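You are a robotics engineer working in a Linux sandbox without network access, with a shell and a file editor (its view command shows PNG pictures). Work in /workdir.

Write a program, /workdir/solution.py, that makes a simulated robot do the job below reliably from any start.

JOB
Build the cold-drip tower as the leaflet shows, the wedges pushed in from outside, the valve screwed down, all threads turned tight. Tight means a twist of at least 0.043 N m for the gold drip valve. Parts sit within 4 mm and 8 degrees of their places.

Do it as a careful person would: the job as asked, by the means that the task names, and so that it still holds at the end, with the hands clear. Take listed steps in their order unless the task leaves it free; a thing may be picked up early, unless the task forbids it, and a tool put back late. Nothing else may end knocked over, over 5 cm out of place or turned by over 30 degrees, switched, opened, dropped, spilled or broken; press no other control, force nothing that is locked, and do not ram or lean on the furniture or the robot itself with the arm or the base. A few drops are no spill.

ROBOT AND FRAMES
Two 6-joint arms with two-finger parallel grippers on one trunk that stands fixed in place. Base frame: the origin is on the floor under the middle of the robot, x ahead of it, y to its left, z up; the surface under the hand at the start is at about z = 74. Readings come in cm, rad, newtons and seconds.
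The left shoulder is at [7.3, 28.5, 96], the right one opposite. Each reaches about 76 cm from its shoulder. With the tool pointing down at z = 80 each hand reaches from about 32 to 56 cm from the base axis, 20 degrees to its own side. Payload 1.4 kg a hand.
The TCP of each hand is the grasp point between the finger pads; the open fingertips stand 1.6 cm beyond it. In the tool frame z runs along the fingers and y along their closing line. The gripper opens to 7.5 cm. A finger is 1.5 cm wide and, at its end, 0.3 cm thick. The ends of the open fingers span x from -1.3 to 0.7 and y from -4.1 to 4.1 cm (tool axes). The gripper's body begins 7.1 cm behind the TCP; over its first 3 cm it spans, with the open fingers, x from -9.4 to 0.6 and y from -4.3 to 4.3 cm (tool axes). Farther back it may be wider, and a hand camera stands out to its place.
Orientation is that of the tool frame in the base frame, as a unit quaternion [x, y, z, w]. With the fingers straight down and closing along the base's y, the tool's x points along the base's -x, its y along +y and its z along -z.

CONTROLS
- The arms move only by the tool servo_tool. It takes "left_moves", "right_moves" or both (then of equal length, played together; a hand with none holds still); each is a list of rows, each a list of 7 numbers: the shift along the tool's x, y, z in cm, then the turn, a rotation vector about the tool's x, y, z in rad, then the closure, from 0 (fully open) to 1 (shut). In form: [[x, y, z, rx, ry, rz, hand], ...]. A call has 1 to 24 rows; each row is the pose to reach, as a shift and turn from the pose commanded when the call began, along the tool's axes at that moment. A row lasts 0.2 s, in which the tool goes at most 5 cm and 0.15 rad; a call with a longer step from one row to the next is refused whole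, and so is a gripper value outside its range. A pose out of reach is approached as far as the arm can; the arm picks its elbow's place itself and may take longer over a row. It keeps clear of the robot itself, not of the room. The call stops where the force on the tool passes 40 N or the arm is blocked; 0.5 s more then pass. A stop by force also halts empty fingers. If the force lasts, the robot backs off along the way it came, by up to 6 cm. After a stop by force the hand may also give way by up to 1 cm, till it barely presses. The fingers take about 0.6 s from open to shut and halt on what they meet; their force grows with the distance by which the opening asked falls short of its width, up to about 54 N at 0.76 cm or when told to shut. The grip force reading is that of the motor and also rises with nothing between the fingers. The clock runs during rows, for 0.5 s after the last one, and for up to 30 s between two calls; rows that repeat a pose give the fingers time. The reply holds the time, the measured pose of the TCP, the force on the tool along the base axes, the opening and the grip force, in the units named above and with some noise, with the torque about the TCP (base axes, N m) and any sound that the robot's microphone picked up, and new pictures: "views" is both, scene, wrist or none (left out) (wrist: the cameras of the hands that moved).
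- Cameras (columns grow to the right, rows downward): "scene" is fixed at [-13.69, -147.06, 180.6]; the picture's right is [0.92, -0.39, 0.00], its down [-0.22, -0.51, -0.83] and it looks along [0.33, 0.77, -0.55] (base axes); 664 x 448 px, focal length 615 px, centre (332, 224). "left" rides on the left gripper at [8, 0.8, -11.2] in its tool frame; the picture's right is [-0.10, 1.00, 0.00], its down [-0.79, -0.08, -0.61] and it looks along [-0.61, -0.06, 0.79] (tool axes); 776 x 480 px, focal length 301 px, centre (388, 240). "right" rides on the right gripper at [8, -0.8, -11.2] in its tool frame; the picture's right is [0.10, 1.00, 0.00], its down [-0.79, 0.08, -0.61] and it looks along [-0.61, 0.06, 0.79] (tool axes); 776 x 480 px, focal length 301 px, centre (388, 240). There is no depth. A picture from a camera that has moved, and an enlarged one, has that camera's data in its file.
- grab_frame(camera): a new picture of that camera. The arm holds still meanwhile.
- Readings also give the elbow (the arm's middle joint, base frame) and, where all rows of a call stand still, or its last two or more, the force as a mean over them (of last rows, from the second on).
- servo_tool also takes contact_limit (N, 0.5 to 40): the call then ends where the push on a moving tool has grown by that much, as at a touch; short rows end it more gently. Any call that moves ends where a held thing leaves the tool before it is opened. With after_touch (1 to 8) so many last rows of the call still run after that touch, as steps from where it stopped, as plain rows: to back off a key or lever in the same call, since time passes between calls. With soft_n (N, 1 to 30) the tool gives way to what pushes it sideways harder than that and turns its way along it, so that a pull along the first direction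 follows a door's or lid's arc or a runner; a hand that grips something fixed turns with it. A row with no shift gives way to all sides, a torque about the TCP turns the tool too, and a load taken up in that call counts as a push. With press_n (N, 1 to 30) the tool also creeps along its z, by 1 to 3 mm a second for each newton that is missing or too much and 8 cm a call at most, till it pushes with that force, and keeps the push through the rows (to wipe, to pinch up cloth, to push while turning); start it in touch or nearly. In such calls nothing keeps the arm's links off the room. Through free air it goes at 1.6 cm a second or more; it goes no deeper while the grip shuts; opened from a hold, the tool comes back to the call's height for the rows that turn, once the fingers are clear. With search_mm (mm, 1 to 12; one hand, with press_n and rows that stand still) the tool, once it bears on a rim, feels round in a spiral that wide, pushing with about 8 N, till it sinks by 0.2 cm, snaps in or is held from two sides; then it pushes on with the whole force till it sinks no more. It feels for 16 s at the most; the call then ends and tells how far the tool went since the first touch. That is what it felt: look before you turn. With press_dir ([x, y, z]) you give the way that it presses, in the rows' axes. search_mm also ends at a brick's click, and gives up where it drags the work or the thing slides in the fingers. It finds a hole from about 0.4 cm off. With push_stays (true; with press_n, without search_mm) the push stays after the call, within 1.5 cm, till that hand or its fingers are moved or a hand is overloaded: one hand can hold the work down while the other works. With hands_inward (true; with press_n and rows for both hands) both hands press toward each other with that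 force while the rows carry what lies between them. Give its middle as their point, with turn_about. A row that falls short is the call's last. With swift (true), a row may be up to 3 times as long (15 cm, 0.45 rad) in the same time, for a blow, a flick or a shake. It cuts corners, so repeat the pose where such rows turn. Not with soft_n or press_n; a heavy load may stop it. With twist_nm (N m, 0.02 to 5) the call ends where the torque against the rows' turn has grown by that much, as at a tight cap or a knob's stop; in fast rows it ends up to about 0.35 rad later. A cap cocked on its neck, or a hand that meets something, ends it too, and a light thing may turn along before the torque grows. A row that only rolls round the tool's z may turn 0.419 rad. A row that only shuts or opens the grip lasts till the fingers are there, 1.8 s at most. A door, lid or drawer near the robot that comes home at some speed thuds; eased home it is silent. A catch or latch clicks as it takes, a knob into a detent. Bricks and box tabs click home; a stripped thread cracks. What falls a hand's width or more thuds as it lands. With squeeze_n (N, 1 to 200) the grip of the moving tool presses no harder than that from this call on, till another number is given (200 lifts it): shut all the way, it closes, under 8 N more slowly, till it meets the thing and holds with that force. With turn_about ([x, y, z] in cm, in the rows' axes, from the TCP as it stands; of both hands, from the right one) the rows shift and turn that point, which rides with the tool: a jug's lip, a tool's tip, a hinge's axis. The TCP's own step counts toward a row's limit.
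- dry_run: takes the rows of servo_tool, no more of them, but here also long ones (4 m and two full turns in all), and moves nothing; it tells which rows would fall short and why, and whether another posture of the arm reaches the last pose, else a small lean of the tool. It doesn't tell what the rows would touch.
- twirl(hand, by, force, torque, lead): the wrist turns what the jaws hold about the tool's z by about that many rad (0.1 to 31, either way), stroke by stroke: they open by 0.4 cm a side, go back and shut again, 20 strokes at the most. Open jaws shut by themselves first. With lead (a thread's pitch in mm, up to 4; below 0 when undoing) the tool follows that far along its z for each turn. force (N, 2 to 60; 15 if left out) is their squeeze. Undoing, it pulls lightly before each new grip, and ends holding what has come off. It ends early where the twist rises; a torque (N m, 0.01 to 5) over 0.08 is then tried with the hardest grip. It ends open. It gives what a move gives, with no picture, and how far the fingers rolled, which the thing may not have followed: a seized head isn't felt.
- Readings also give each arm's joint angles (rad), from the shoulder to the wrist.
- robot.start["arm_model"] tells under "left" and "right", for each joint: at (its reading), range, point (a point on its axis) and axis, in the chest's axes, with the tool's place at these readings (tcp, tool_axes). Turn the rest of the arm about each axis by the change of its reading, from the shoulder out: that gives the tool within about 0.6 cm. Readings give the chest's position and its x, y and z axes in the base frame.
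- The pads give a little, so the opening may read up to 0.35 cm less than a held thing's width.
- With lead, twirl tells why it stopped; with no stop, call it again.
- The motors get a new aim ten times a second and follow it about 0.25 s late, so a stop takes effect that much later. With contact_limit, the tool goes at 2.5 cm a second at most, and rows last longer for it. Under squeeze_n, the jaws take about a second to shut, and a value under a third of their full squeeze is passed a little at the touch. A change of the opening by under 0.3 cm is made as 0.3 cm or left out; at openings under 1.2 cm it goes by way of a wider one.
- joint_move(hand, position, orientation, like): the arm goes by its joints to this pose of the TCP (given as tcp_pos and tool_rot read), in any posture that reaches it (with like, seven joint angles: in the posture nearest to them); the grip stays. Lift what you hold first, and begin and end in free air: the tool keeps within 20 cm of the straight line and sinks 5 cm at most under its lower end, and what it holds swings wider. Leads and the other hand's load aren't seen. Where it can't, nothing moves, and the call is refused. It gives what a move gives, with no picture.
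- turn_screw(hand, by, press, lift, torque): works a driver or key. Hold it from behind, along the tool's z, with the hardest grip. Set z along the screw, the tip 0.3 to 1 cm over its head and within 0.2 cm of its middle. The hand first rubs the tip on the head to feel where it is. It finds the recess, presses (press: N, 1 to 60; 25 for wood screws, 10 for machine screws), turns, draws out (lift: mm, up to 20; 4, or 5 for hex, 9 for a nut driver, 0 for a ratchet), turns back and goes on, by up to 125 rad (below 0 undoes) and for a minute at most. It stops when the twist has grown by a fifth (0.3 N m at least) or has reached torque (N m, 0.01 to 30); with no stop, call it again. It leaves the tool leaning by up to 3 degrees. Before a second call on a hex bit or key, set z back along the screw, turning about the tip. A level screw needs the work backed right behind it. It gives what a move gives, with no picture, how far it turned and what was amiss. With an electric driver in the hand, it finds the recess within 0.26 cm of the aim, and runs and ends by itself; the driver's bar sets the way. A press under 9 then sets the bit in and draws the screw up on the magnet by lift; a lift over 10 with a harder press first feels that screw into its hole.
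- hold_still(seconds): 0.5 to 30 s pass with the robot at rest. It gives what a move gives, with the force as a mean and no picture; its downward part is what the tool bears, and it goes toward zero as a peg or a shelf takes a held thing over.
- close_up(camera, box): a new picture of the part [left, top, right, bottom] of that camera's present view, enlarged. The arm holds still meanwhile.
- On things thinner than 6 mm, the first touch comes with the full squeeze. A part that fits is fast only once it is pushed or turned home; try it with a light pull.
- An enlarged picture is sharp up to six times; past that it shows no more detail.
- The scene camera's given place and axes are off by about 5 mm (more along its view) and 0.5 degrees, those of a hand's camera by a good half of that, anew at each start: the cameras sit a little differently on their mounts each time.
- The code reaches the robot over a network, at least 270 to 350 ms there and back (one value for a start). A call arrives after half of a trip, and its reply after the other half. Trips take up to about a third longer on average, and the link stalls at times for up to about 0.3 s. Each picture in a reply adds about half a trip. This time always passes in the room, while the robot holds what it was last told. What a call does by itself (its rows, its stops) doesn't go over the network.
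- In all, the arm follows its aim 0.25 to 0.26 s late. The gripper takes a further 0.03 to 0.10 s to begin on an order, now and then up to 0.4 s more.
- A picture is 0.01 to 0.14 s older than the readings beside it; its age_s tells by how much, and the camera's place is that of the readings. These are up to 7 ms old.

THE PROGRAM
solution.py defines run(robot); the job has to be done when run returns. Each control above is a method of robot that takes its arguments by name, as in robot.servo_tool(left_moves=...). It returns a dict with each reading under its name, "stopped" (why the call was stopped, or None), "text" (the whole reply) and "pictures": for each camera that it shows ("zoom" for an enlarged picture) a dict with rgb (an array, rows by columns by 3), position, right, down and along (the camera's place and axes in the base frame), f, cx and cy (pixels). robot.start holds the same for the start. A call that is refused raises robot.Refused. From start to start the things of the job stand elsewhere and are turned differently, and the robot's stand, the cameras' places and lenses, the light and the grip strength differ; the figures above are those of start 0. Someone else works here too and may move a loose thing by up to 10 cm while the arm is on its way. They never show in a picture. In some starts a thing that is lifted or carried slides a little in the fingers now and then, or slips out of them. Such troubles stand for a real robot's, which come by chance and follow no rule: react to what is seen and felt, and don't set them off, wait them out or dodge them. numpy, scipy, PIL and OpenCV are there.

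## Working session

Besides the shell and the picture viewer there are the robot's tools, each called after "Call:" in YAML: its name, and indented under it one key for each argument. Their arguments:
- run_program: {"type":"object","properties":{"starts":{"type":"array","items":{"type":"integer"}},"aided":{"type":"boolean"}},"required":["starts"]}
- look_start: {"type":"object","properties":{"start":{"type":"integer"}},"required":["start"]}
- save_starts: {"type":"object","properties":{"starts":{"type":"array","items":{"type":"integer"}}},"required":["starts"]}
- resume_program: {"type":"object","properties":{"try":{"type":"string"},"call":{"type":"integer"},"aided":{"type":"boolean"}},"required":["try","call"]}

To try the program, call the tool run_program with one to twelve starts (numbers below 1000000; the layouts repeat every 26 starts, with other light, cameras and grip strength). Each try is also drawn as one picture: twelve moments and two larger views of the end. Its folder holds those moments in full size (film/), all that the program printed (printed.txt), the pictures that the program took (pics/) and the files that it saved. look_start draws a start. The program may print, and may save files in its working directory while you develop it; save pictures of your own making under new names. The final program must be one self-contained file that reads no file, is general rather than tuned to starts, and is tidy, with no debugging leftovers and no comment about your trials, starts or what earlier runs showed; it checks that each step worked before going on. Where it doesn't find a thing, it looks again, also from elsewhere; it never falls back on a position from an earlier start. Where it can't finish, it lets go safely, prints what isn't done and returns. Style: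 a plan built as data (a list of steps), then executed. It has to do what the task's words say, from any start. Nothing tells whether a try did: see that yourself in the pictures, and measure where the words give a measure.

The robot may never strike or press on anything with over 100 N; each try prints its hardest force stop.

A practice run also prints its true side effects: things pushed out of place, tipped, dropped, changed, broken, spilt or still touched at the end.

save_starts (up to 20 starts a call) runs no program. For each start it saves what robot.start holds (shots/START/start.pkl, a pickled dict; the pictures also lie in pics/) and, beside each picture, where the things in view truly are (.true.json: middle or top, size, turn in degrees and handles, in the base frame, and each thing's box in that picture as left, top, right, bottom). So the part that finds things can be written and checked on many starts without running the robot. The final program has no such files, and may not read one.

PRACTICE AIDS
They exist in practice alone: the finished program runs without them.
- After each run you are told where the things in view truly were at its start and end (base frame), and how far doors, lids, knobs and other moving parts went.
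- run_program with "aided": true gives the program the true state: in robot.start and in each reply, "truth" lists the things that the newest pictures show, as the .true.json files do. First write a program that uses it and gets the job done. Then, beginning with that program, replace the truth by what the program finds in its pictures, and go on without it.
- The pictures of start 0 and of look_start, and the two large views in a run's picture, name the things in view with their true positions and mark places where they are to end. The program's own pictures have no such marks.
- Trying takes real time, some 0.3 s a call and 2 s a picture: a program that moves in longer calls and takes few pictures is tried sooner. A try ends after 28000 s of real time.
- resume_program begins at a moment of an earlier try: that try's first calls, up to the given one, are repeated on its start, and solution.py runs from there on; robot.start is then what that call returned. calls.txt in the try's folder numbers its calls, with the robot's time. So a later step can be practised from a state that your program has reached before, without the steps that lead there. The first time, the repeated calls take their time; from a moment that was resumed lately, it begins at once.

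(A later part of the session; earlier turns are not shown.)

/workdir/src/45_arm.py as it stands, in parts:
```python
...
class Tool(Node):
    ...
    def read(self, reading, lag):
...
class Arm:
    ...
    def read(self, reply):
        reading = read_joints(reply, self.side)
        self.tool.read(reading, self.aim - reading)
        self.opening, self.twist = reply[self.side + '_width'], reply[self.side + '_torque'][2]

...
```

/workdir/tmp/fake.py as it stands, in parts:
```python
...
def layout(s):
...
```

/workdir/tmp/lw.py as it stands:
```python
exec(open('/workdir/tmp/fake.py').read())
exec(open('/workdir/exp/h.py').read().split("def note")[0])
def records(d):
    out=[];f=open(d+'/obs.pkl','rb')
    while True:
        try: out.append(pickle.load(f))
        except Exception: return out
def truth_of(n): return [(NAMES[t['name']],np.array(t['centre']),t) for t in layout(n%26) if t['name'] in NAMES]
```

```bash
cd /workdir && cat src/45_arm.py src/50_planning.py src/90_plan.py src/80_fasteners.py
```

```text
# ---------------------------------------------------------------- an arm

FULL_OPENING = 7.5
WEIGHTS = {'base': 2.6, 'upright': 0.65, 'carafe': 0.6, 'short shelf': 0.5, 'long shelf': 0.55, 'brewing glass': 0.45, 'blue glass': 0.5}
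FINGER_BACK = np.array([(0.65, 0.276, 1.6), (0.65, 0.759, -1.125), (0.65, 2.3, -4.8), (0.65, 2.3, -7.0)])
FINGER_PAD = np.array([(0.65, 0, 1.6), (-0.42, 0, 1.6), (-1.44, 0, 0.58), (-4.54, 0, -4.35)])


def both_fingers(points, opening):
    """Points of the finger on the tool's +y side, given from its pad, and their twins on the other."""
    points = np.array(points, float)
    points[..., 1] += opening / 2
    twins = points.copy()
    twins[..., 1] *= -1
    return np.concatenate([points, twins])


def balls(radius, xs, ys, zs):
    return [(x, y, z, radius) for x in xs for y in ys for z in zs]


def finger_balls():
    """Balls that fill a finger; those of the tip, which is steered by sight, may come closer to things."""
    result = []
    for z in (1.38, 0.7, 0.0, -0.8, -1.7, -2.7, -3.9, -5.9):
        radius = max(np.interp(-z, -FINGER_BACK[:, 2], FINGER_BACK[:, 1]) / 2, 0.22)
        far = np.interp(-z, (-1.6, -0.6, 3.8, 5.1), (-0.45, -1.5, -5.5, -9.9))
        spared = np.interp(z, (-1.5, 0.7), (0, 0.4))
        result += balls(radius - spared, np.linspace(far + radius, 0.65 - radius, 2 + int(-far / (1 + radius))), [radius], [z])
    return np.array(result + balls(1.5, np.linspace(-8.4, -2.4, 4), [1.5], [-5.9]))


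FINGER_BALLS = finger_balls()
PALM_BALLS = np.array(balls(1.2, np.linspace(-8.5, -0.5, 5), np.linspace(-3.6, 3.6, 5), [-7.4])
                      + balls(3.1, [-4.4], [0], np.linspace(-10.5, -18.5, 5)) + balls(1.5, [-8.3], [0], [-9.5])
                      + balls(0.7, np.linspace(-1, 6.5, 8), [0], [-12.3])
                      + balls(2.0, [8.4], [0], [-12.0]))
LINK_BALLS = {1: np.array(balls(4.2, [0], [0], np.linspace(0, 26.4, 6))),
              2: np.array(balls(3.8, np.linspace(4, 24.5, 6), [0], [6.0])),
              3: np.array(balls(3.6, [0], [0], [-3.0]) + balls(2.2, [4.8], [0], [-3.4]) + balls(2.0, [5.2, 8.1], [-1.2, 1.2], [-8.6, -6.1]))}


class Tool(Node):
    """The tool's frame.  The true joint angles differ from the read ones by an offset, by sag under the
    hand's weight, by play on the side the motor pulls to, and by a slack that changes as they move."""
    MEANS = np.array([[0] * 6, [0, 0, 0, 1e-3, 0, 0], [2.7e-3, 1e-3, 1e-3, 1e-3, 2.5e-3, 2.5e-3], [0] * 6], float)
    DEVIATIONS = np.array([[0.02, 0.03, 0.03, 0.06, 0.04, 0.06], [1e-6, 3e-4, 3e-4, 8e-4, 1e-3, 1e-3],
                           [1e-3] * 6, [1.5e-3, 1.5e-3, 1.5e-3, 2.5e-3, 2.5e-3, 2.5e-3]])

    def __init__(self, belief, shoulder, reading):
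        super().__init__(belief, shoulder, None, np.diag(self.DEVIATIONS.ravel() ** 2))
        self.errors, self.reading = self.MEANS.copy(), reading
        self.read(reading, np.zeros(6))

    @staticmethod
    def levers(joints, point=(-3.5, 0, -9.0)):
        """The lever about each joint of a weight at a point of the tool (the hand's own if left out), for rows of joint angles."""
        frames = chain(joints)
        arms = (frames[:, 6] @ (*point, 1))[:, None, :3] - frames[:, :6, :3, 3]
        return -cross(frames[:, range(6), :3, AXES].swapaxes(0, 1), arms)[..., 2]

    def read(self, reading, lag):
        kept = np.exp(-np.abs(reading - self.reading) / 0.03 - 0.003)
        slack = slice(self.part.stop - 6, self.part.stop)
        slope = np.zeros((6, len(self.belief.covariance)))
        slope[:, slack] = np.diag(kept)
        self.belief.replace(slack, slope, np.diag((1 - kept ** 2) * self.DEVIATIONS[3] ** 2))
        self.errors[3] *= kept
        self.reading, self.side = reading, np.tanh(lag / 0.004)
        self.causes = np.array([np.ones(6), self.levers(reading)[0], -self.side, np.ones(6)])
        self.correct(np.zeros(24))

    def unsettle(self, angle):
        """Allows for more slack in the joints than usual."""
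        slack = slice(self.part.stop - 6, self.part.stop)
        self.belief.covariance[slack, slack] += angle ** 2 * np.eye(6)

    def correct(self, step):
        self.errors += step.reshape(4, 6)
        self.joints = self.reading + (self.errors * self.causes).sum(0)
        self.frames = chain(self.joints)[0]
        self.local = self.frames[6]

    def own_slope(self, point):
        return np.tile(jacobian(self.outer @ self.frames, point), 4) * self.causes.ravel()

    def readings_for(self, joints):
        """What the motors will read at these true joint angles, play aside."""
        return joints - self.errors[0] - self.errors[1] * self.levers(joints)


class Arm:
    """One arm with its hand and camera.  It is steered by joint angles, with friction made up for."""
    ROW_TIME, MOST_ROWS = 0.2, 24
    SCATTER = 0.002
    DRAG = np.array([(-6, -3, -9, -11.5, -12.5, -12), (6, -4, 3, 11.5, 12.5, 12)]) * 1e-3
    DRAG_PER_LEVER = np.array([0, 0.55, 0.35, 0.4, 0.5, 0]) * 1e-3
    STIFFNESS = np.array([8000, 8000, 8000, 1000, 1000, 1000])

    def __init__(self, world, side, start):
        self.world, self.side = world, side
        self.outward = 1 if side == 'left' else -1
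        belief, reading = world.belief, read_joints(start, side)
        shoulder = Node(belief, None, pose((6, 30 * self.outward, 96)), np.diag(np.array([1.5, 0.6, 0.5, 0.01, 0.02, 0.005]) ** 2))
        self.nominal_shoulder = shoulder.pose
        self.tool = Tool(belief, shoulder, reading)
        self.nominal_mount = inverse(shoulder.pose @ chain(reading)[0, 6]) @ camera_pose(start['pictures'][side])
        self.camera = Camera(side, start['pictures'][side], belief, self.tool, self.nominal_mount, doubt(0.35, 0.004))
        self.aim, self.opening, self.closure = reading, start[side + '_width'], 0.0
        self.drag, self.snags = self.DRAG.copy(), []
        self.held, self.hold, self.push, self.twist = None, None, 0.0, 0.0

    @property
    def pose(self):
        return self.tool.pose

    @property
    def joints(self):
        return self.tool.joints

    def friction(self, reading):
        """How far each joint trails its aim on the way down and on the way up, with what the hand holds or pushes down."""
        band = self.drag + np.outer((-1, 1), self.DRAG_PER_LEVER * np.abs(Tool.levers(reading)[0]))
        if self.held:
            band -= WEIGHTS.get(self.held.kind, 0.2) * Tool.levers(reading, carry(self.held.local, self.held.shape.middle)) / self.STIFFNESS
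        return band + self.push * Tool.levers(reading, PAD) / self.STIFFNESS

    def resting_aim(self):
        """An aim at which the joints stay where they are."""
        band = self.friction(self.tool.reading)
        return self.tool.reading + np.clip(self.aim - self.tool.reading, *(0.65 * band + 0.35 * band.mean(0)))

    def read(self, reply):
        reading = read_joints(reply, self.side)
        self.tool.read(reading, self.aim - reading)
        self.opening, self.twist = reply[self.side + '_width'], reply[self.side + '_torque'][2]

    def read_picture(self, picture):
        """The camera's place in a picture tells the present readings."""
        reading = joints_for(inverse(self.nominal_shoulder) @ camera_pose(picture) @ inverse(self.nominal_mount))
        self.tool.read(reading, self.aim - reading)

    def solve(self, tools):
        """True joint angles for tool poses in the room."""
        return joints_for(inverse(self.tool.outer) @ tools)

    def margin(self, joints):
        """How far rows of joint angles stay from the joints' limits and from a stretched elbow."""
        readings = self.tool.readings_for(np.nan_to_num(joints).reshape(-1, 6)).reshape(joints.shape)
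        margin = np.minimum(np.minimum(readings - LOWEST, HIGHEST - readings).min(-1), (joints[..., 2] + 1.1) / 2)
        return np.nan_to_num(margin, nan=-1.0)

    def balls(self, joints, opening=None, load=None):
        """Centres, for each row of joint angles, and radii of balls that cover the load, the hand and the links."""
        frames = self.tool.outer @ chain(joints)
        hand = np.vstack([both_fingers(FINGER_BALLS, self.opening if opening is None else opening), PALM_BALLS])
        if load is not None:
            hand = np.vstack([np.pad(load, ((0, 0), (0, 1))), hand])
        groups = {6: hand, **LINK_BALLS}
        centres = [group[:, :3] @ frames[:, i, :3, :3].swapaxes(1, 2) + frames[:, i, None, :3, 3] for i, group in groups.items()]
        return np.hstack(centres), np.concatenate([group[:, 3] for group in groups.values()])

    def resync(self):
        """Makes the commanded pose the read one."""
        self.aim = self.tool.reading
        here = self.nominal_shoulder @ chain(self.aim)[0, 6]
        try:
            self.world.call('joint_move', hand=self.side, position=here[:3, 3].tolist(),
                            orientation=Rotation.from_matrix(here[:3, :3]).as_quat().tolist())
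        except self.world.robot.Refused:
            pass

    def send(self, aims, **options):
        """Commands rows of motor angles."""
        aims = np.vstack([self.aim, np.clip(aims, LOWEST + 0.004, HIGHEST - 0.004)])
        counts = np.ceil(row_lengths(aims, 4.8, 0.145) + 1e-9).astype(int)
        aims = np.vstack([np.linspace(a, b, n + 1)[1:] for a, b, n in zip(aims, aims[1:], counts)])
        for batch in np.array_split(aims, int(np.ceil(len(aims) / self.MOST_ROWS))):
            moves = inverse(chain(self.aim)[0, 6]) @ chain(batch)[:, 6]
            rows = [[*move[:3, 3].tolist(), *turn_of(move[:3, :3]).tolist(), self.closure] for move in moves]
            self.aim = batch[-1]
            reply = self.world.call('servo_tool', **{self.side + '_moves': rows}, **options)
            lag = self.aim - self.tool.reading
            strain = np.abs(lag - np.clip(lag, *self.friction(self.tool.reading))).max()
            if reply['stopped'] or strain > 0.055:
                self.resync()
            if reply['stopped'] or strain > 0.18:
                raise Trouble(f"the {self.side} arm was stopped: {reply['stopped'] or 'it was held back'}")
            if self.has_lost_hold():
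                raise Trouble(f'the {self.held.kind} has left the fingers')

    def has_lost_hold(self):
        return self.held is not None and self.opening < self.hold.width * 0.7 - 0.2

    def follow(self, path, free=True):
        """Moves through rows of true joint angles; in free air it learns the joints' friction from the move."""
        if np.isnan(path).any():
            raise Trouble(f'the {self.side} arm cannot reach there')
        tool, before = self.tool, self.tool.reading
        readings = tool.readings_for(np.vstack([tool.joints, path]))
        readings = readings[1:] - readings[0] + before
        aims, turning_point, way, resting = [], before, np.zeros(6), self.resting_aim()
        for row, (reading, ahead) in enumerate(zip([before, *readings], [readings[min(3, len(path) - 1)], *readings])):
            moved = ahead - turning_point
            going = (np.abs(moved) > 0.001) | (moved * way > 0)
            way, turning_point = np.where(going, np.sign(moved), way), np.where(going, reading, turning_point)
            friction = self.friction(reading)
            pull = tool.errors[2] * (way - tool.side) + np.where(way > 0, friction[1], friction[0])
            aims.append(np.where(way == 0, resting, reading + pull + (friction.mean(0) - pull) * max(0.45 - 0.15 * row, 0)))
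        self.send(aims + aims[-1:] * 2)
        if free:
            stuck = (tool.reading - before) * way < 0.001 + tool.errors[2] * (1 - way * tool.side)
            surprise = np.clip(self.aim - tool.reading + stuck * way * 0.003 - friction, -0.012, 0.012)
            self.drag = np.clip(self.drag + 0.3 * surprise * [way < 0, way > 0], self.DRAG - 0.012, self.DRAG + 0.012)

    def swing_to(self, joints):
        """Moves along a straight line in joint space, easing in and out."""
        length = row_lengths(np.linspace(self.joints, joints, 9), 3.6, 0.11).max() * 8
        for goal in np.linspace(self.joints, joints, int(length / 17) + 2)[1:]:
            self.follow(self.joints + eased(length / (int(length / 17) + 1)) * (goal - self.joints), free=False)

    def line(self, start, goal, shares):
        """Joint angles at these shares of the straight way between two tool poses."""
        step = difference(goal, start)
        return self.solve(np.array([nudged(start, step * share) for share in np.ravel(shares)]))

    def glide(self, goal, speed=4.0, free=True):
        """Moves the tool along a straight line, in pieces of which each makes up for the error of the last."""
        start, step = self.pose, difference(goal, self.pose)
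        length = max(np.linalg.norm(step[:3]), 25 * np.linalg.norm(step[3:]))
        if self.margin(self.line(start, goal, np.linspace(0.1, 1, 10))).min() < -0.12:
            raise Trouble(f'the {self.side} arm cannot reach there')
        pieces = int(length / 7) + 1
        for share in np.arange(1, pieces + 1) / pieces:
            self.follow(self.line(self.pose, nudged(start, step * share), eased(length / pieces / speed / self.ROW_TIME)), free)

    def circle(self, centre, angle, rise=0.0, free=True):
        """Swings the tool about the upright through a point, as far as the arm can; tells by what angle."""
        start, shares = self.pose, eased(abs(angle) / 0.125).ravel()
        path = self.solve(np.array([shifted(about(centre, Z * angle * share) @ start, rise * min(4 * share, 1) * Z) for share in shares]))
        count = max(np.cumprod(self.margin(path) > 0.01).sum(), 1)
        self.follow(path[:count], free)
        return angle * shares[count - 1]

    def bear_down(self, force):
        """From now on the hand pushes down with this force on what it grips."""
        self.push = force
        self.send(np.linspace(self.aim, self.resting_aim(), 5)[1:])

    def jog(self, step, free=True):
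        """Turns the joints by small angles."""
        count = 4 + int(np.abs(step).max() / 0.015)
        self.follow(self.joints + np.arange(1, count + 1)[:, None] / count * step, free)

    def trim(self, error, point, weights, free=True):
        """Makes a small nudge about a point with those joints whose scatter harms it least, as the weights judge an error."""
        slope, error = weights @ jacobian(self.tool.outer @ self.tool.frames, point), weights @ error
        room = self.tool.reading - np.array([LOWEST, HIGHEST]) + (self.friction(self.tool.reading) - [[0.004], [-0.004]])
        slopes = slope * SUBSETS[:, None]
        steps = np.linalg.solve(slopes.swapaxes(1, 2) @ slopes + 50 * np.eye(6), slopes.swapaxes(1, 2) @ error[:, None])[..., 0]
        steps = np.clip(np.sign(steps) * np.maximum(np.abs(steps), 0.0025) * SUBSETS, np.minimum(-room[0], 0), np.maximum(-room[1], 0))
        costs = ((steps @ slope.T - error) ** 2).sum(1) + (slopes ** 2).sum((1, 2)) * self.SCATTER ** 2
        self.jog(steps[costs.argmin()], free)

    def grip(self, opening, squeeze=None):
        """Sets the fingers' opening; with a squeeze, they shut until they hold with that force."""
        self.closure = 1.0 if squeeze else float(np.clip(1 - opening / FULL_OPENING, 0, 1))
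        self.send([self.resting_aim()] * (7 if squeeze else 4), **({'squeeze_n': squeeze} if squeeze else {}))


SUBSETS = np.array(list(itertools.product((0, 1), repeat=6)))[1:]


def row_lengths(joints, shift, angle):
    """The steps between rows of joint angles, as multiples of an allowed shift or turn of the tool."""
    tools = chain(joints)[:, 6]
    shifts = np.linalg.norm(np.diff(tools[:, :3, 3], axis=0), axis=1)
    cosines = ((tools[1:, :3, :3] * tools[:-1, :3, :3]).sum((1, 2)) - 1) / 2
    return np.maximum(shifts / shift, np.arccos(np.clip(cosines, -1, 1)) / angle)


def eased(rows):
    """Shares of a way that takes about that many rows at full speed, as a column."""
    count = int(np.ceil(rows)) + 2
    speeds = np.minimum(np.minimum(np.arange(1, count + 1), np.arange(count, 0, -1)), 3)
    return (np.cumsum(speeds) / speeds.sum())[:, None]


# ---------------------------------------------------------------- keeping clear

TRUNK = Shape([((-25, 15.5), (-43, 43), (70, 87.5)), ((-25, 7), (-7, 7), (70, 170))], lines=box_lines(-25, 15.5, 43, 70, 170))
SHOULDER_ROOM, TRUNK_GUARD, CRUISING_HEIGHT = 8.5, 1.2, 9.0
JOINT_LEVERS = np.array([45, 45, 45, 30, 22, 16])


class Space:
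    """The room as one arm meets it, with a given opening and load; things maps each obstacle to its pose."""

    def __init__(self, arm, things, opening=None, load=None, other=None):
        self.arm, self.opening, self.load = arm, opening, load
        self.solids = [(thing.shape, inverse(where)) for thing, where in things.items()]
        self.other = other.balls(other.joints, load=load_of(other)) if other else None

    def clearance(self, joints, enough=3.0, wary=False):
        """The least distance to anything for each row of joint angles, told up to enough.

        A wary count makes less of the distances of what is not steered by sight: all but the fingertips and the load."""
        centres, radii = self.arm.balls(joints, self.opening, self.load)
        gaps = np.minimum(centres[..., 2] - TABLE - radii, enough)
        hand = slice(len(radii) - sum(map(len, LINK_BALLS.values())))
        own = np.linalg.norm(centres[:, hand, :2] - self.arm.tool.outer[:2, 3], axis=2) - SHOULDER_ROOM - radii[hand]
        gaps[:, hand] = np.minimum(gaps[:, hand], np.minimum(own, self.from_guard(joints, centres[:, hand]) - radii[hand]))
        low, high = centres.min((0, 1)), centres.max((0, 1))
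        for shape, back in self.solids + [(TRUNK, np.eye(4))]:
            middle = back[:3, :3].T @ (shape.middle - back[:3, 3])
            if np.linalg.norm(middle - np.clip(middle, low, high)) > shape.radius + enough + 4:
                continue
            local = centres @ back[:3, :3].T + back[:3, 3]
            near = np.maximum(shape.low - local, local - shape.high).max(2) < enough + radii
            gaps[near] = np.minimum(gaps[near], shape.distance(local[near]) - np.broadcast_to(radii, near.shape)[near])
        if self.other:
            for centre, radius in zip(*coarse(self.other[0][0], self.other[1])):
                gaps = np.minimum(gaps, np.linalg.norm(centres - centre, axis=2) - radii - radius - 1.5)
        return (gaps * np.where(wary & (radii > 0.45), 0.6, 1.0)).min(1)

    def from_guard(self, joints, points):
        """How far rows of points of the hand are from the zone about the trunk that the robot, going by its readings, keeps out of."""
        arm, result, near = self.arm, np.full(points.shape[:2], np.inf), (points[..., 0] < 25) & (points[..., 2] < 97)
        rows = near.any(1)
        if rows.any():
            joints = np.reshape(joints, (-1, 6))[rows]
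            as_read = arm.nominal_shoulder @ chain(arm.tool.readings_for(joints))[:, 6] @ np.linalg.inv(arm.tool.outer @ chain(joints)[:, 6])
            points = points[rows] @ as_read[:, :3, :3].swapaxes(1, 2) + as_read[:, None, :3, 3]
            result[near] = TRUNK.distance(points[near[rows]]) - TRUNK_GUARD
        return result

    def height(self, joints):
        """How far the lowest point is above the table, for each row of joint angles."""
        centres, radii = self.arm.balls(joints, self.opening, self.load)
        return (centres[..., 2] - radii).min(1) - TABLE

    def passable(self, a, b, clear):
        """Whether all postures on the straight way between two are clear."""
        path = np.linspace(a, b, 3 + int(np.abs(b - a) @ JOINT_LEVERS / 2.0))
        return clear(path[::4]) and clear(path)

    def route(self, goal):
        """Postures to pass on a way to the goal that keeps clear of what is known, and above what may not be."""
        start = self.arm.joints
        ends = np.array([start, goal])
        room, height = self.clearance(ends) - 0.15, self.height(ends) - 0.3

        def clear(path):
            away = np.linalg.norm((path[:, None] - ends) * JOINT_LEVERS, axis=2)
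            return ((self.height(path) >= np.minimum((height + 0.2 * np.maximum(away - 8, 0)).min(1), CRUISING_HEIGHT)).all()
                    and (self.clearance(path) >= np.minimum((room + 0.08 * np.maximum(away - 3, 0)).min(1), 2.2)).all())

        if self.passable(start, goal, clear):
            return [goal]
        random = np.random.default_rng(0)
        trees = [[(start, None)], [(goal, None)]]
        for attempt in range(500):
            grown, other = trees[attempt % 2], trees[1 - attempt % 2]
            share, wildness = random.uniform() ** 2, 0.1 + attempt / 300
            via = grown[0][0] + share * (other[0][0] - grown[0][0]) + wildness * random.normal(size=6) * (1, 1, 1, 1, 0.5, 1)
            via += random.uniform() * np.array([0, -0.7, 0.5, 0, 0, 0])
            if self.arm.margin(via[None])[0] < 0.02 or not clear(via[None]):
                continue
            links = [min(tree, key=lambda node: np.abs(node[0] - via).sum()) for tree in (grown, other)]
            if not self.passable(links[0][0], via, clear):
                continue
            grown.append((via, links[0]))
            if self.passable(via, links[1][0], clear):
                way = branch(grown[-1])[::-1] + branch(links[1])
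                return self.shortened(way[::-1] if attempt % 2 else way, clear)
        raise Blocked(f'there is no clear way for the {self.arm.side} arm')

    def shortened(self, way, clear):
        result = [0]
        while result[-1] < len(way) - 1:
            result.append(next(i for i in range(len(way) - 1, result[-1], -1)
                               if i == result[-1] + 1 or self.passable(way[result[-1]], way[i], clear)))
        return [way[i] for i in result[1:]]


def branch(node):
    return [node[0]] + (branch(node[1]) if node[1] else [])


def coarse(centres, radii):
    """Fewer, larger balls that cover the given ones."""
    result, left = [], np.ones(len(radii), bool)
    while left.any():
        i = np.flatnonzero(left)[radii[left].argmax()]
        reach = np.linalg.norm(centres - centres[i], axis=1) + radii
        covered = left & (reach <= max(radii[i], 3.0) + 0.5)
        result.append((centres[i], reach[covered].max()))
        left &= ~covered
    return map(np.array, zip(*result))


def load_of(arm):
    """Points of what an arm holds, in its tool's frame."""
    return carry(arm.held.local, arm.held.shape.hull) if arm.held else None


# ---------------------------------------------------------------- the plan

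Step = namedtuple('Step', 'name action arguments')
PLAN = [
    Step('look over the table', survey, ()),
    Step('choose the site', choose_site, ()),
    Step('set the base', set_base, ()),
    *[Step(name, fit_part, (name,)) for name in list(SEATS)[:10]],
    Step('first wedge', fit_part, ('first wedge',)),
    Step('press the first wedge home', press_wedge, ('first wedge',)),
    Step('second wedge', fit_part, ('second wedge',)),
    Step('press the second wedge home', press_wedge, ('second wedge',)),
    *[Step(name, fit_part, (name,)) for name in ('blue glass', 'lid', 'valve')],
    Step('screw the valve down', screw_down, ()),
    Step('see to the first wedge', see_to_wedge, ('first wedge',)),
    Step('see to the second wedge', see_to_wedge, ('second wedge',)),
]
ATTEMPTS = 5


def recover(world):
    """Brings the hands into a state from which a step can begin anew, and notes the poses at which it went wrong."""
    for arm in world.arms:
        arm.snags.append(arm.pose)
        if arm.has_lost_hold():
            world.forget(arm.held)
            arm.held = None
        back_away(arm, least=0 if arm.held else 8)


def carry_out(world, step):
    """Tries a step until it has worked; tells whether it has."""
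    for arm in world.arms:
        arm.snags.clear()
    for attempt in range(ATTEMPTS):
        try:
            if attempt:
                recover(world)
            step.action(world, *step.arguments)
            return True
        except (Trouble, world.robot.Refused, np.linalg.LinAlgError) as trouble:
            print(f'{step.name}: {trouble}')
    return False


def clear_hand(world, arm):
    """Sets down what a hand holds and takes it away from the work."""
    if arm.held:
        put_down(arm)
    back_away(arm)
    park(arm)


def run(robot):
    world = World(robot)
    done = sum(1 for _ in itertools.takewhile(lambda step: carry_out(world, step), PLAN))
    for arm in sorted(world.arms, key=lambda arm: not arm.held):
        carry_out(world, Step(f'clear the {arm.side} hand', clear_hand, (arm,)))
    if done < len(PLAN):
        print('Not done:', ', '.join(step.name for step in PLAN[done:]))


# ---------------------------------------------------------------- the wedges and the valve

KNOB_SQUEEZE, KNOB_PUSH = 20, 10
PITCH, TIGHT = 0.1, 0.043


def press_wedge(world, name):
    """Squeezes a wedge home between one finger on its head and the other behind the upright."""
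    wedge, seat = world.placed[name], SEATS[name]
    costs = np.array([clamping_costs(arm, seat_pose(seat, world.poses()), obstacles(world, wedge)) for arm in world.arms])
    side, number = np.unravel_index(costs.argmin(), costs.shape)
    arm, clamp = world.arms[side], CLAMPS[number]
    seating = Seating(arm, wedge, seat)
    out = max(seating.out(), 0)
    opening = min(clamp.width + 2 * out + 1.4, FULL_OPENING)
    reach_for(arm, wedge, clamp._replace(tool=shifted(clamp.tool, out * X)), opening)
    arm.grip(0.0, 40)
    wedge.local = wedge.local @ pose(np.clip(out + clamp.width - arm.opening, 0, out) * X)
    wedge.loosen(doubt(0.2, 0.03))
    arm.grip(opening)
    back_away(arm)
    seating.check(0.0)
    if seating.out() > 0.15:
        raise Trouble('the wedge is not home')


def see_to_wedge(world, name):
    """Looks whether a wedge is still home, and presses it back if it has worked loose."""
    wedge = world.placed[name]
    seating = Seating(min(world.arms, key=lambda arm: np.linalg.norm(arm.nominal_shoulder[:3, 3] - wedge.middle)), wedge, SEATS[name])
    wedge.loosen(doubt(0.1, 0.02))
    if not seating.look_from_aside() or seating.out() > 0.15:
        press_wedge(world, name)


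def screw_down(world):
    """Turns the valve, stroke by stroke, until it sinks no more and the twist has grown.

    The hand pushes down as it turns, so that the glass holds in its shelf until the twist is well over what is due."""
    valve, lid = world.placed['valve'], world.placed['lid']
    _, arm, grasp, span = best_stroke(world.arms, valve.pose, obstacles(world, valve, lid))

    def look():
        view = world.picture(arm.camera, np.vstack([lid.surroundings(1.0), carry(valve.pose, 10 * Z)]))
        if not all([world.follow(view, lid), world.follow(view, valve)]):
            raise Trouble('the valve is not to be seen')
        return (inverse(lid.pose @ SEATS['valve'].local) @ valve.pose)[2, 3]

    def stroke():
        knob = carry(valve.pose, KNOB * Z)
        close_on(arm, valve, grasp, KNOB_SQUEEZE)
        try:
            arm.bear_down(KNOB_PUSH)
            angle = -arm.circle(knob, -span, free=False)
            twists.append(arm.twist)
        finally:
            arm.bear_down(0.0)
        arm.grip(KNOB_OPENING)
        arm.circle(knob, angle, rise=0.5)
        world.placed['base'].loosen(doubt(0.1, 1e-3, rise=1e-3, yaw=0.01))
        valve.loosen(doubt(0.05, 0.01))
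        look()
        steer(arm, arm.tool, lambda: valve.pose @ grasp.tool, look, tolerances(0.25, 0.15, 0.03, 0.05), 3)
        return angle

    reach_for(arm, valve, grasp, KNOB_OPENING)
    heights, twists, idle = [look()], [], 0
    while idle < 6 and len(twists) * span < 14 * np.pi:
        due = PITCH * stroke() / (2 * np.pi)
        heights.append(look())
        idle = idle + 1 if heights[-2] - heights[-1] < 0.6 * due else 0
        grown = twists[-1] - np.median(twists[:-idle - 1] or twists)
        if idle and heights[-1] < 0.0 and (grown > 1.5 * TIGHT or idle > 2):
            return back_away(arm)
    raise Trouble('the valve does not run down its thread')
```

```bash
cd /workdir && ls runs | tail -12; ls runs/032_start8 | head -20; ls shots | tr '\n' ' '; cat tmp/q2.py; cat tmp/ov.py | head -60
```

```text
031_start4
031_start5
031_start6
031_start7
032_start10
032_start11
032_start13
032_start15
032_start3
032_start7
032_start8
032_start9
calls.txt
film
film.png
log.txt
obs.pkl
pics
printed.txt
solution.py
w_0072_look-over-the-table_78.4.pkl
w_0073_choose-the-site_99.5.pkl
w_0137_set-the-base_228.7.pkl
w_0182_first-upright_303.1.pkl
w_0225_second-upright_374.1.pkl
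w_1182_dish_1460.1.pkl
w_1184_clear-the-left-hand_1465.4.pkl
w_1186_clear-the-right-hand_1470.8.pkl
0 1 10 11 12 13 14 15 16 17 18 19 2 26 27 28 29 3 30 31 32 33 34 35 4 5 6 7 8 9 exec(open('/workdir/tmp/ov.py').read().split("if __name__")[0])
for run,spot in (('032_start9',None),('032_start3',(27,-11.3,74.9))):
    d='/workdir/runs/'+run;V=views_of(d);w=load_world(sorted(glob.glob(d+'/w_*'))[0]);last=int(os.path.basename(sorted(glob.glob(d+'/w_*'))[0])[2:6])
    if spot is None:
        p=json.load(open(d+'/pics/000_scene.json'));v=View({**p,'rgb':np.zeros((448,664,3))},w.scene.pose);spot=v.on_level((354,326),75.3);print('wedge?',spot)
    print(run,last,w.missing(),[t.middle.round(1).tolist() for t in w.all('wedge')]);ims=[]
    for n in sorted(V):
        if n<=last and V[n]['obs']:
            p,im=pic_of(d,n);v=View({**p,'rgb':im},V[n]['obs'][-1][2]);v.mask=cv2.imdecode(V[n]['mask'],0);px,dep=v.project(np.array([spot]))
            if p['f']<320 and V[n]['cam']!='scene' and v.shows(px)[0] and dep[0]>1:
                im=im.copy();cv2.circle(im,tuple(px[0].astype(int).tolist()),28,(0,255,0),1);cv2.putText(im,'%s %d %s'%(run[-1],n,v.camera[:3,3].round()),(3,20),0,.7,(255,0,0),2);ims.append(cv2.resize(im,(480,297)))
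    print(len(ims));ALL=globals().get('ALL',[])+ims[:3]
sheet(ALL,3)
"""ov.py RUN n1 n2 ... : overlays of the fits made on the pictures of these calls (green seen, red not, yellow out of sight)"""
exec(open('/workdir/tmp/lw.py').read())
FILES={}
def pic_of(d,n):
    F=FILES[d,n];return json.load(open(F[:-3]+'json')),np.array(Image.open(F).convert('RGB'))
def views_of(d):
    V={}
    for r in records(d):
        if r[0]=='view': V[r[1]]=dict(cam=r[2],mask=r[3],balls=r[4],obs=[])
        if r[0]=='obs': V[r[1]]['obs'].append(r[2:])
    F=sorted(glob.glob(d+'/pics/*.png'),key=lambda f:int(os.path.basename(f).split('_')[0]));FILES.update({(d,n):f for n,f in zip(sorted(V)[::-1],F[::-1])})
    return V
def make_view(d,n,v,o=None):
    p,im=pic_of(d,n);view=View({**p,'rgb':im},o[2] if o else np.eye(4));view.mask=cv2.imdecode(v['mask'],0);view.balls=v['balls'].astype(float)
    if o: view.solids=[(SHAPES[k],T.astype(float)) for k,T in o[6]]
    return view
def overlay(d,n,v,width=520):
    view=make_view(d,n,v);im=view.rgb.astype(float);im=(np.clip(im/np.percentile(im,99.5),0,1)**.7*255).astype(np.uint8);s=width/im.shape[1];im=cv2.resize(im,None,fx=s,fy=s,interpolation=cv2.INTER_AREA)
    for o in {o[0]+str(np.round(o[3][:2,3]/3)):o for o in v['obs']}.values():
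        view=make_view(d,n,v,o);T=o[4][0];P=view.project(carry(T,view.edges(SHAPES[o[0]],T,gap=6/s)[0]))[0]
        for u in P: cv2.circle(im,tuple((((u+.5)*s-.5)*16).astype(int).tolist()),12,{True:(0,255,0),False:(255,0,0),None:(255,255,0)}[o[1]],-1,cv2.LINE_AA,4)
    cv2.putText(im,'%d %s '%(n,v['cam'])+' '.join('%s%d'%(o[0][:3],o[4][2]*100) for o in v['obs'][:5]),(3,12),0,.42,(255,255,0),1,cv2.LINE_AA);return im
if __name__=='__main__':
    d=glob.glob('/workdir/runs/*'+sys.argv[1])[0];V=views_of(d);N=[min(V,key=lambda k:abs(k-int(n))) for n in sys.argv[2:]]
    sheet([overlay(d,n,V[n],776 if len(N)<3 else 600 if len(N)<5 else 480) for n in N],2 if len(N)<5 else 3)
```

```bash
cd /workdir && python3 -c "
from PIL import Image
import glob
ims=[]
for s in (8,9,11,3,6,14):
    f=sorted(glob.glob(f'shots/{s}/pics/*scene.png'))
    ims.append(Image.open(f[0]).convert('RGB').crop((150,60,664,380)))
w,h=ims[0].size
o=Image.new('RGB',(w*3,h*2))
for i,m in enumerate(ims): o.paste(m,((i%3)*w,(i//3)*h))
o.save('tmp/v.png')
"
```

```text
(no output)
```

View /workdir/tmp/v.png

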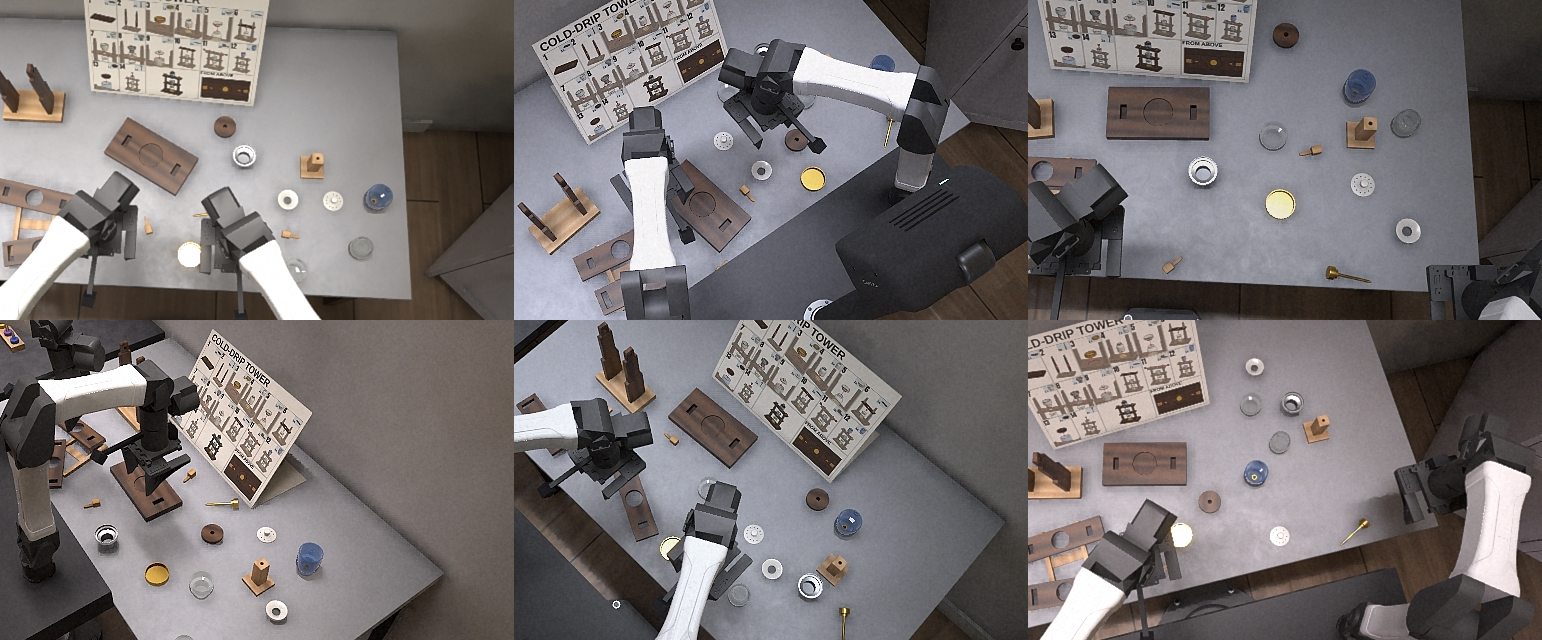

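```bash
cd /workdir && cat tmp/q1.py | head -30; python3 - <<'E'
import json,glob,numpy as np
for s in range(20):
    T={}
    for f in glob.glob(f'/workdir/shots/{s}/pics/*.true.json'):
        d=json.load(open(f))
        d=d if isinstance(d,list) else d.get('things',d)
        for t in d:
            T[t['name']]=t
    if s==0: print(list(T.values())[0]); print(list(T))
    P={k:np.array(t.get('middle',t.get('top'))) for k,t in T.items()}
    lf=[k for k in P if 'leaflet' in k]
    A=np.array([p for k,p in P.items() if k not in lf])
    print(s,'leaflet',P[lf[0]][:2].round(0) if lf else None,'x',np.sort(A[:,0])[[0,1,2,-2,-1]].round(0),'y',np.sort(A[:,1])[[0,1,-2,-1]].round(0),len(A))
E
```

```text
exec(open('/workdir/tmp/lw.py').read())
w=load_world('tmp/W/3.pkl')
for n in range(20):
    T=truth_of(n);out=[]
    P={}
    for k,c,t in T:
        where=true_pose(t)[1];P[Standin(k+str(len(P)),SHAPES[k])]=(k,where,c)
    for s,(k,where,c) in P.items():
        things={o:v[1] for o,v in P.items() if o is not s}
        cost=min(grasp_costs(a,k,GRASPS[k],[where,shifted(where,3*Z)],things).min() for a in w.arms)
        if cost>2.5: out.append('%s(%.0f,%.0f) %.1f'%(k,c[0],c[1],cost))
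    xs=[c[0] for k,c,t in T];ys=[c[1] for k,c,t in T]
    st=[t['centre'][:2] for t in layout(n) if 'valve rest' in t['name']]
    print(n,len(T),'x %.0f %.0f y %.0f %.0f'%(min(xs),max(xs),min(ys),max(ys)),st[:1],'wedges',[c[:2].round().tolist() for k,c,t in T if k=='wedge'],'; '.join(out))
for tilt in (30,40,45,50,55,60,70):
    r=[x for x in np.arange(60,90,.25) if np.isfinite(joints_for(inverse(w.right.nominal_shoulder)@pinch((x,-30,75.5),0,tilt,1).tool)).all()];print(tilt,r[-1:] ,end='; ')
{'name': 'walnut tower base', 'centre': [41.1, -10.5, 75.0], 'size': [21.0, 11.0, 2.0], 'yaw': -86.0, 'tilt': 0, 'foot_top_z': [74.0, 76.0], 'box': [222, 166, 398, 263]}
['walnut tower base', 'walnut upright', 'bamboo wedge', 'short walnut shelf', 'long walnut shelf', 'gold drip dish', 'small glass carafe', 'white carafe collar', 'short brewing glass', 'steel tea basket', 'white drip spreader', 'tall blue water glass', 'round walnut lid', 'gold drip valve']Traceback (most recent call last):
  File "<stdin>", line 13, in <module>
IndexError: too many indices for array: array is 1-dimensional, but 2 were indexed
```

```bash
cd /workdir && grep -n "def layout" -A8 tmp/lw.py; python3 - <<'E'
exec(open('/workdir/tmp/lw.py').read())
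for n in range(20):
    L=layout(n)
    o={t['name']:t for t in L}
    if n==0: print(list(o))
    g=lambda s:[np.round(t['centre'][:2]).astype(int).tolist() for t in L if s in t['name']]
    T=truth_of(n)
    A=np.array([c for k,c,t in T if k!='wedge'])
    print(n,'base',g('tower base'),'upr',g('upright')[:1],'leaf',g('leaflet'),'x',np.sort(A[:,0])[[0,1,2,-2,-1]].round(0),'y',np.sort(A[:,1])[[0,1,-2,-1]].round(0),'w',g('wedge'))
E
```

```text
['walnut tower base', 'walnut upright', 'bamboo wedge', 'short walnut shelf', 'long walnut shelf', 'gold drip dish', 'small glass carafe', 'white carafe collar', 'short brewing glass', 'steel tea basket', 'white drip spreader', 'tall blue water glass', 'round walnut lid', 'gold drip valve']
0 base [[41, -10]] upr [[51, 19]] leaf [] x [23. 26. 27. 58. 58.] y [-56. -46.  19.  20.] w [[30, 2], [29, -9]]
1 base [[32, -16]] upr [[59, 23]] leaf [] x [24. 28. 28. 59. 60.] y [-58. -55.  23.  24.] w [[30, -27], [38, -43]]
2 base [[45, -5]] upr [[58, 18]] leaf [] x [28. 30. 30. 60. 63.] y [-54. -50.  18.  28.] w [[52, -33], [50, -18]]
3 base [[42, -14]] upr [[55, 17]] leaf [] x [24. 24. 25. 59. 60.] y [-63. -59.  16.  17.] w [[27, -11], [54, -18]]
4 base [[54, -1]] upr [[57, 31]] leaf [] x [29. 29. 30. 59. 61.] y [-49. -47.  33.  36.] w [[36, 18], [39, -12]]
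5 base [[48, -22]] upr [[64, 14]] leaf [] x [26. 32. 34. 64. 66.] y [-72. -55.  14.  28.] w [[58, -21], [38, -8]]
6 base [[65, 12]] upr [[58, 41]] leaf [] x [36. 36. 38. 68. 69.] y [-44. -33.  41.  43.] w [[44, -13], [56, 17]]
7 base [[47, -15]] upr [[62, 27]] leaf [] x [28. 29. 29. 62. 66.] y [-58. -52.  27.  31.] w [[33, -15], [58, -16]]
8 base [[60, 6]] upr [[72, 41]] leaf [] x [32. 35. 36. 72. 72.] y [-49. -45.  34.  41.] w [[42, 6], [41, -29]]
9 base [[32, 5]] upr [[46, 38]] leaf [] x [22. 22. 24. 51. 55.] y [-50. -43.  29.  38.] w [[28, -5]]
10 base [[44, -9]] upr [[52, 22]] leaf [] x [21. 24. 28. 54. 59.] y [-65. -59.  21.  22.] w [[26, -9], [52, -26]]
11 base [[61, -2]] upr [[58, 31]] leaf [] x [30. 34. 39. 67. 80.] y [-53. -53.  22.  31.] w [[31, -7], [54, -34]]
12 base [[48, 15]] upr [[70, 54]] leaf [] x [26. 27. 28. 68. 70.] y [-26. -18.  45.  54.] w [[52, 36], [38, 15]]
13 base [[34, -12]] upr [[59, 23]] leaf [] x [25. 29. 30. 59. 59.] y [-65. -55.  18.  23.] w [[26, -1], [49, -11]]
14 base [[55, 6]] upr [[57, 34]] leaf [] x [26. 29. 30. 63. 74.] y [-40. -34.  30.  34.] w [[29, 8], [36, 9]]
15 base [[45, 4]] upr [[61, 45]] leaf [] x [26. 30. 31. 64. 68.] y [-40. -39.  39.  45.] w [[45, -18], [30, 9]]
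16 base [[43, -8]] upr [[56, 17]] leaf [] x [26. 28. 31. 60. 64.] y [-52. -52.  17.  21.] w [[27, -6], [59, -24]]
17 base [[39, -11]] upr [[63, 32]] leaf [] x [25. 29. 29. 63. 65.] y [-52. -51.  31.  32.] w [[36, 11], [44, 8]]
18 base [[44, -19]] upr [[61, 26]] leaf [] x [24. 25. 26. 61. 65.] y [-61. -56.  24.  26.] w [[36, -5], [43, -8]]
19 base [[43, -2]] upr [[61, 33]] leaf [] x [22. 28. 35. 61. 61.] y [-58. -54.  30.  33.] w [[42, -19], [22, -12]]
```

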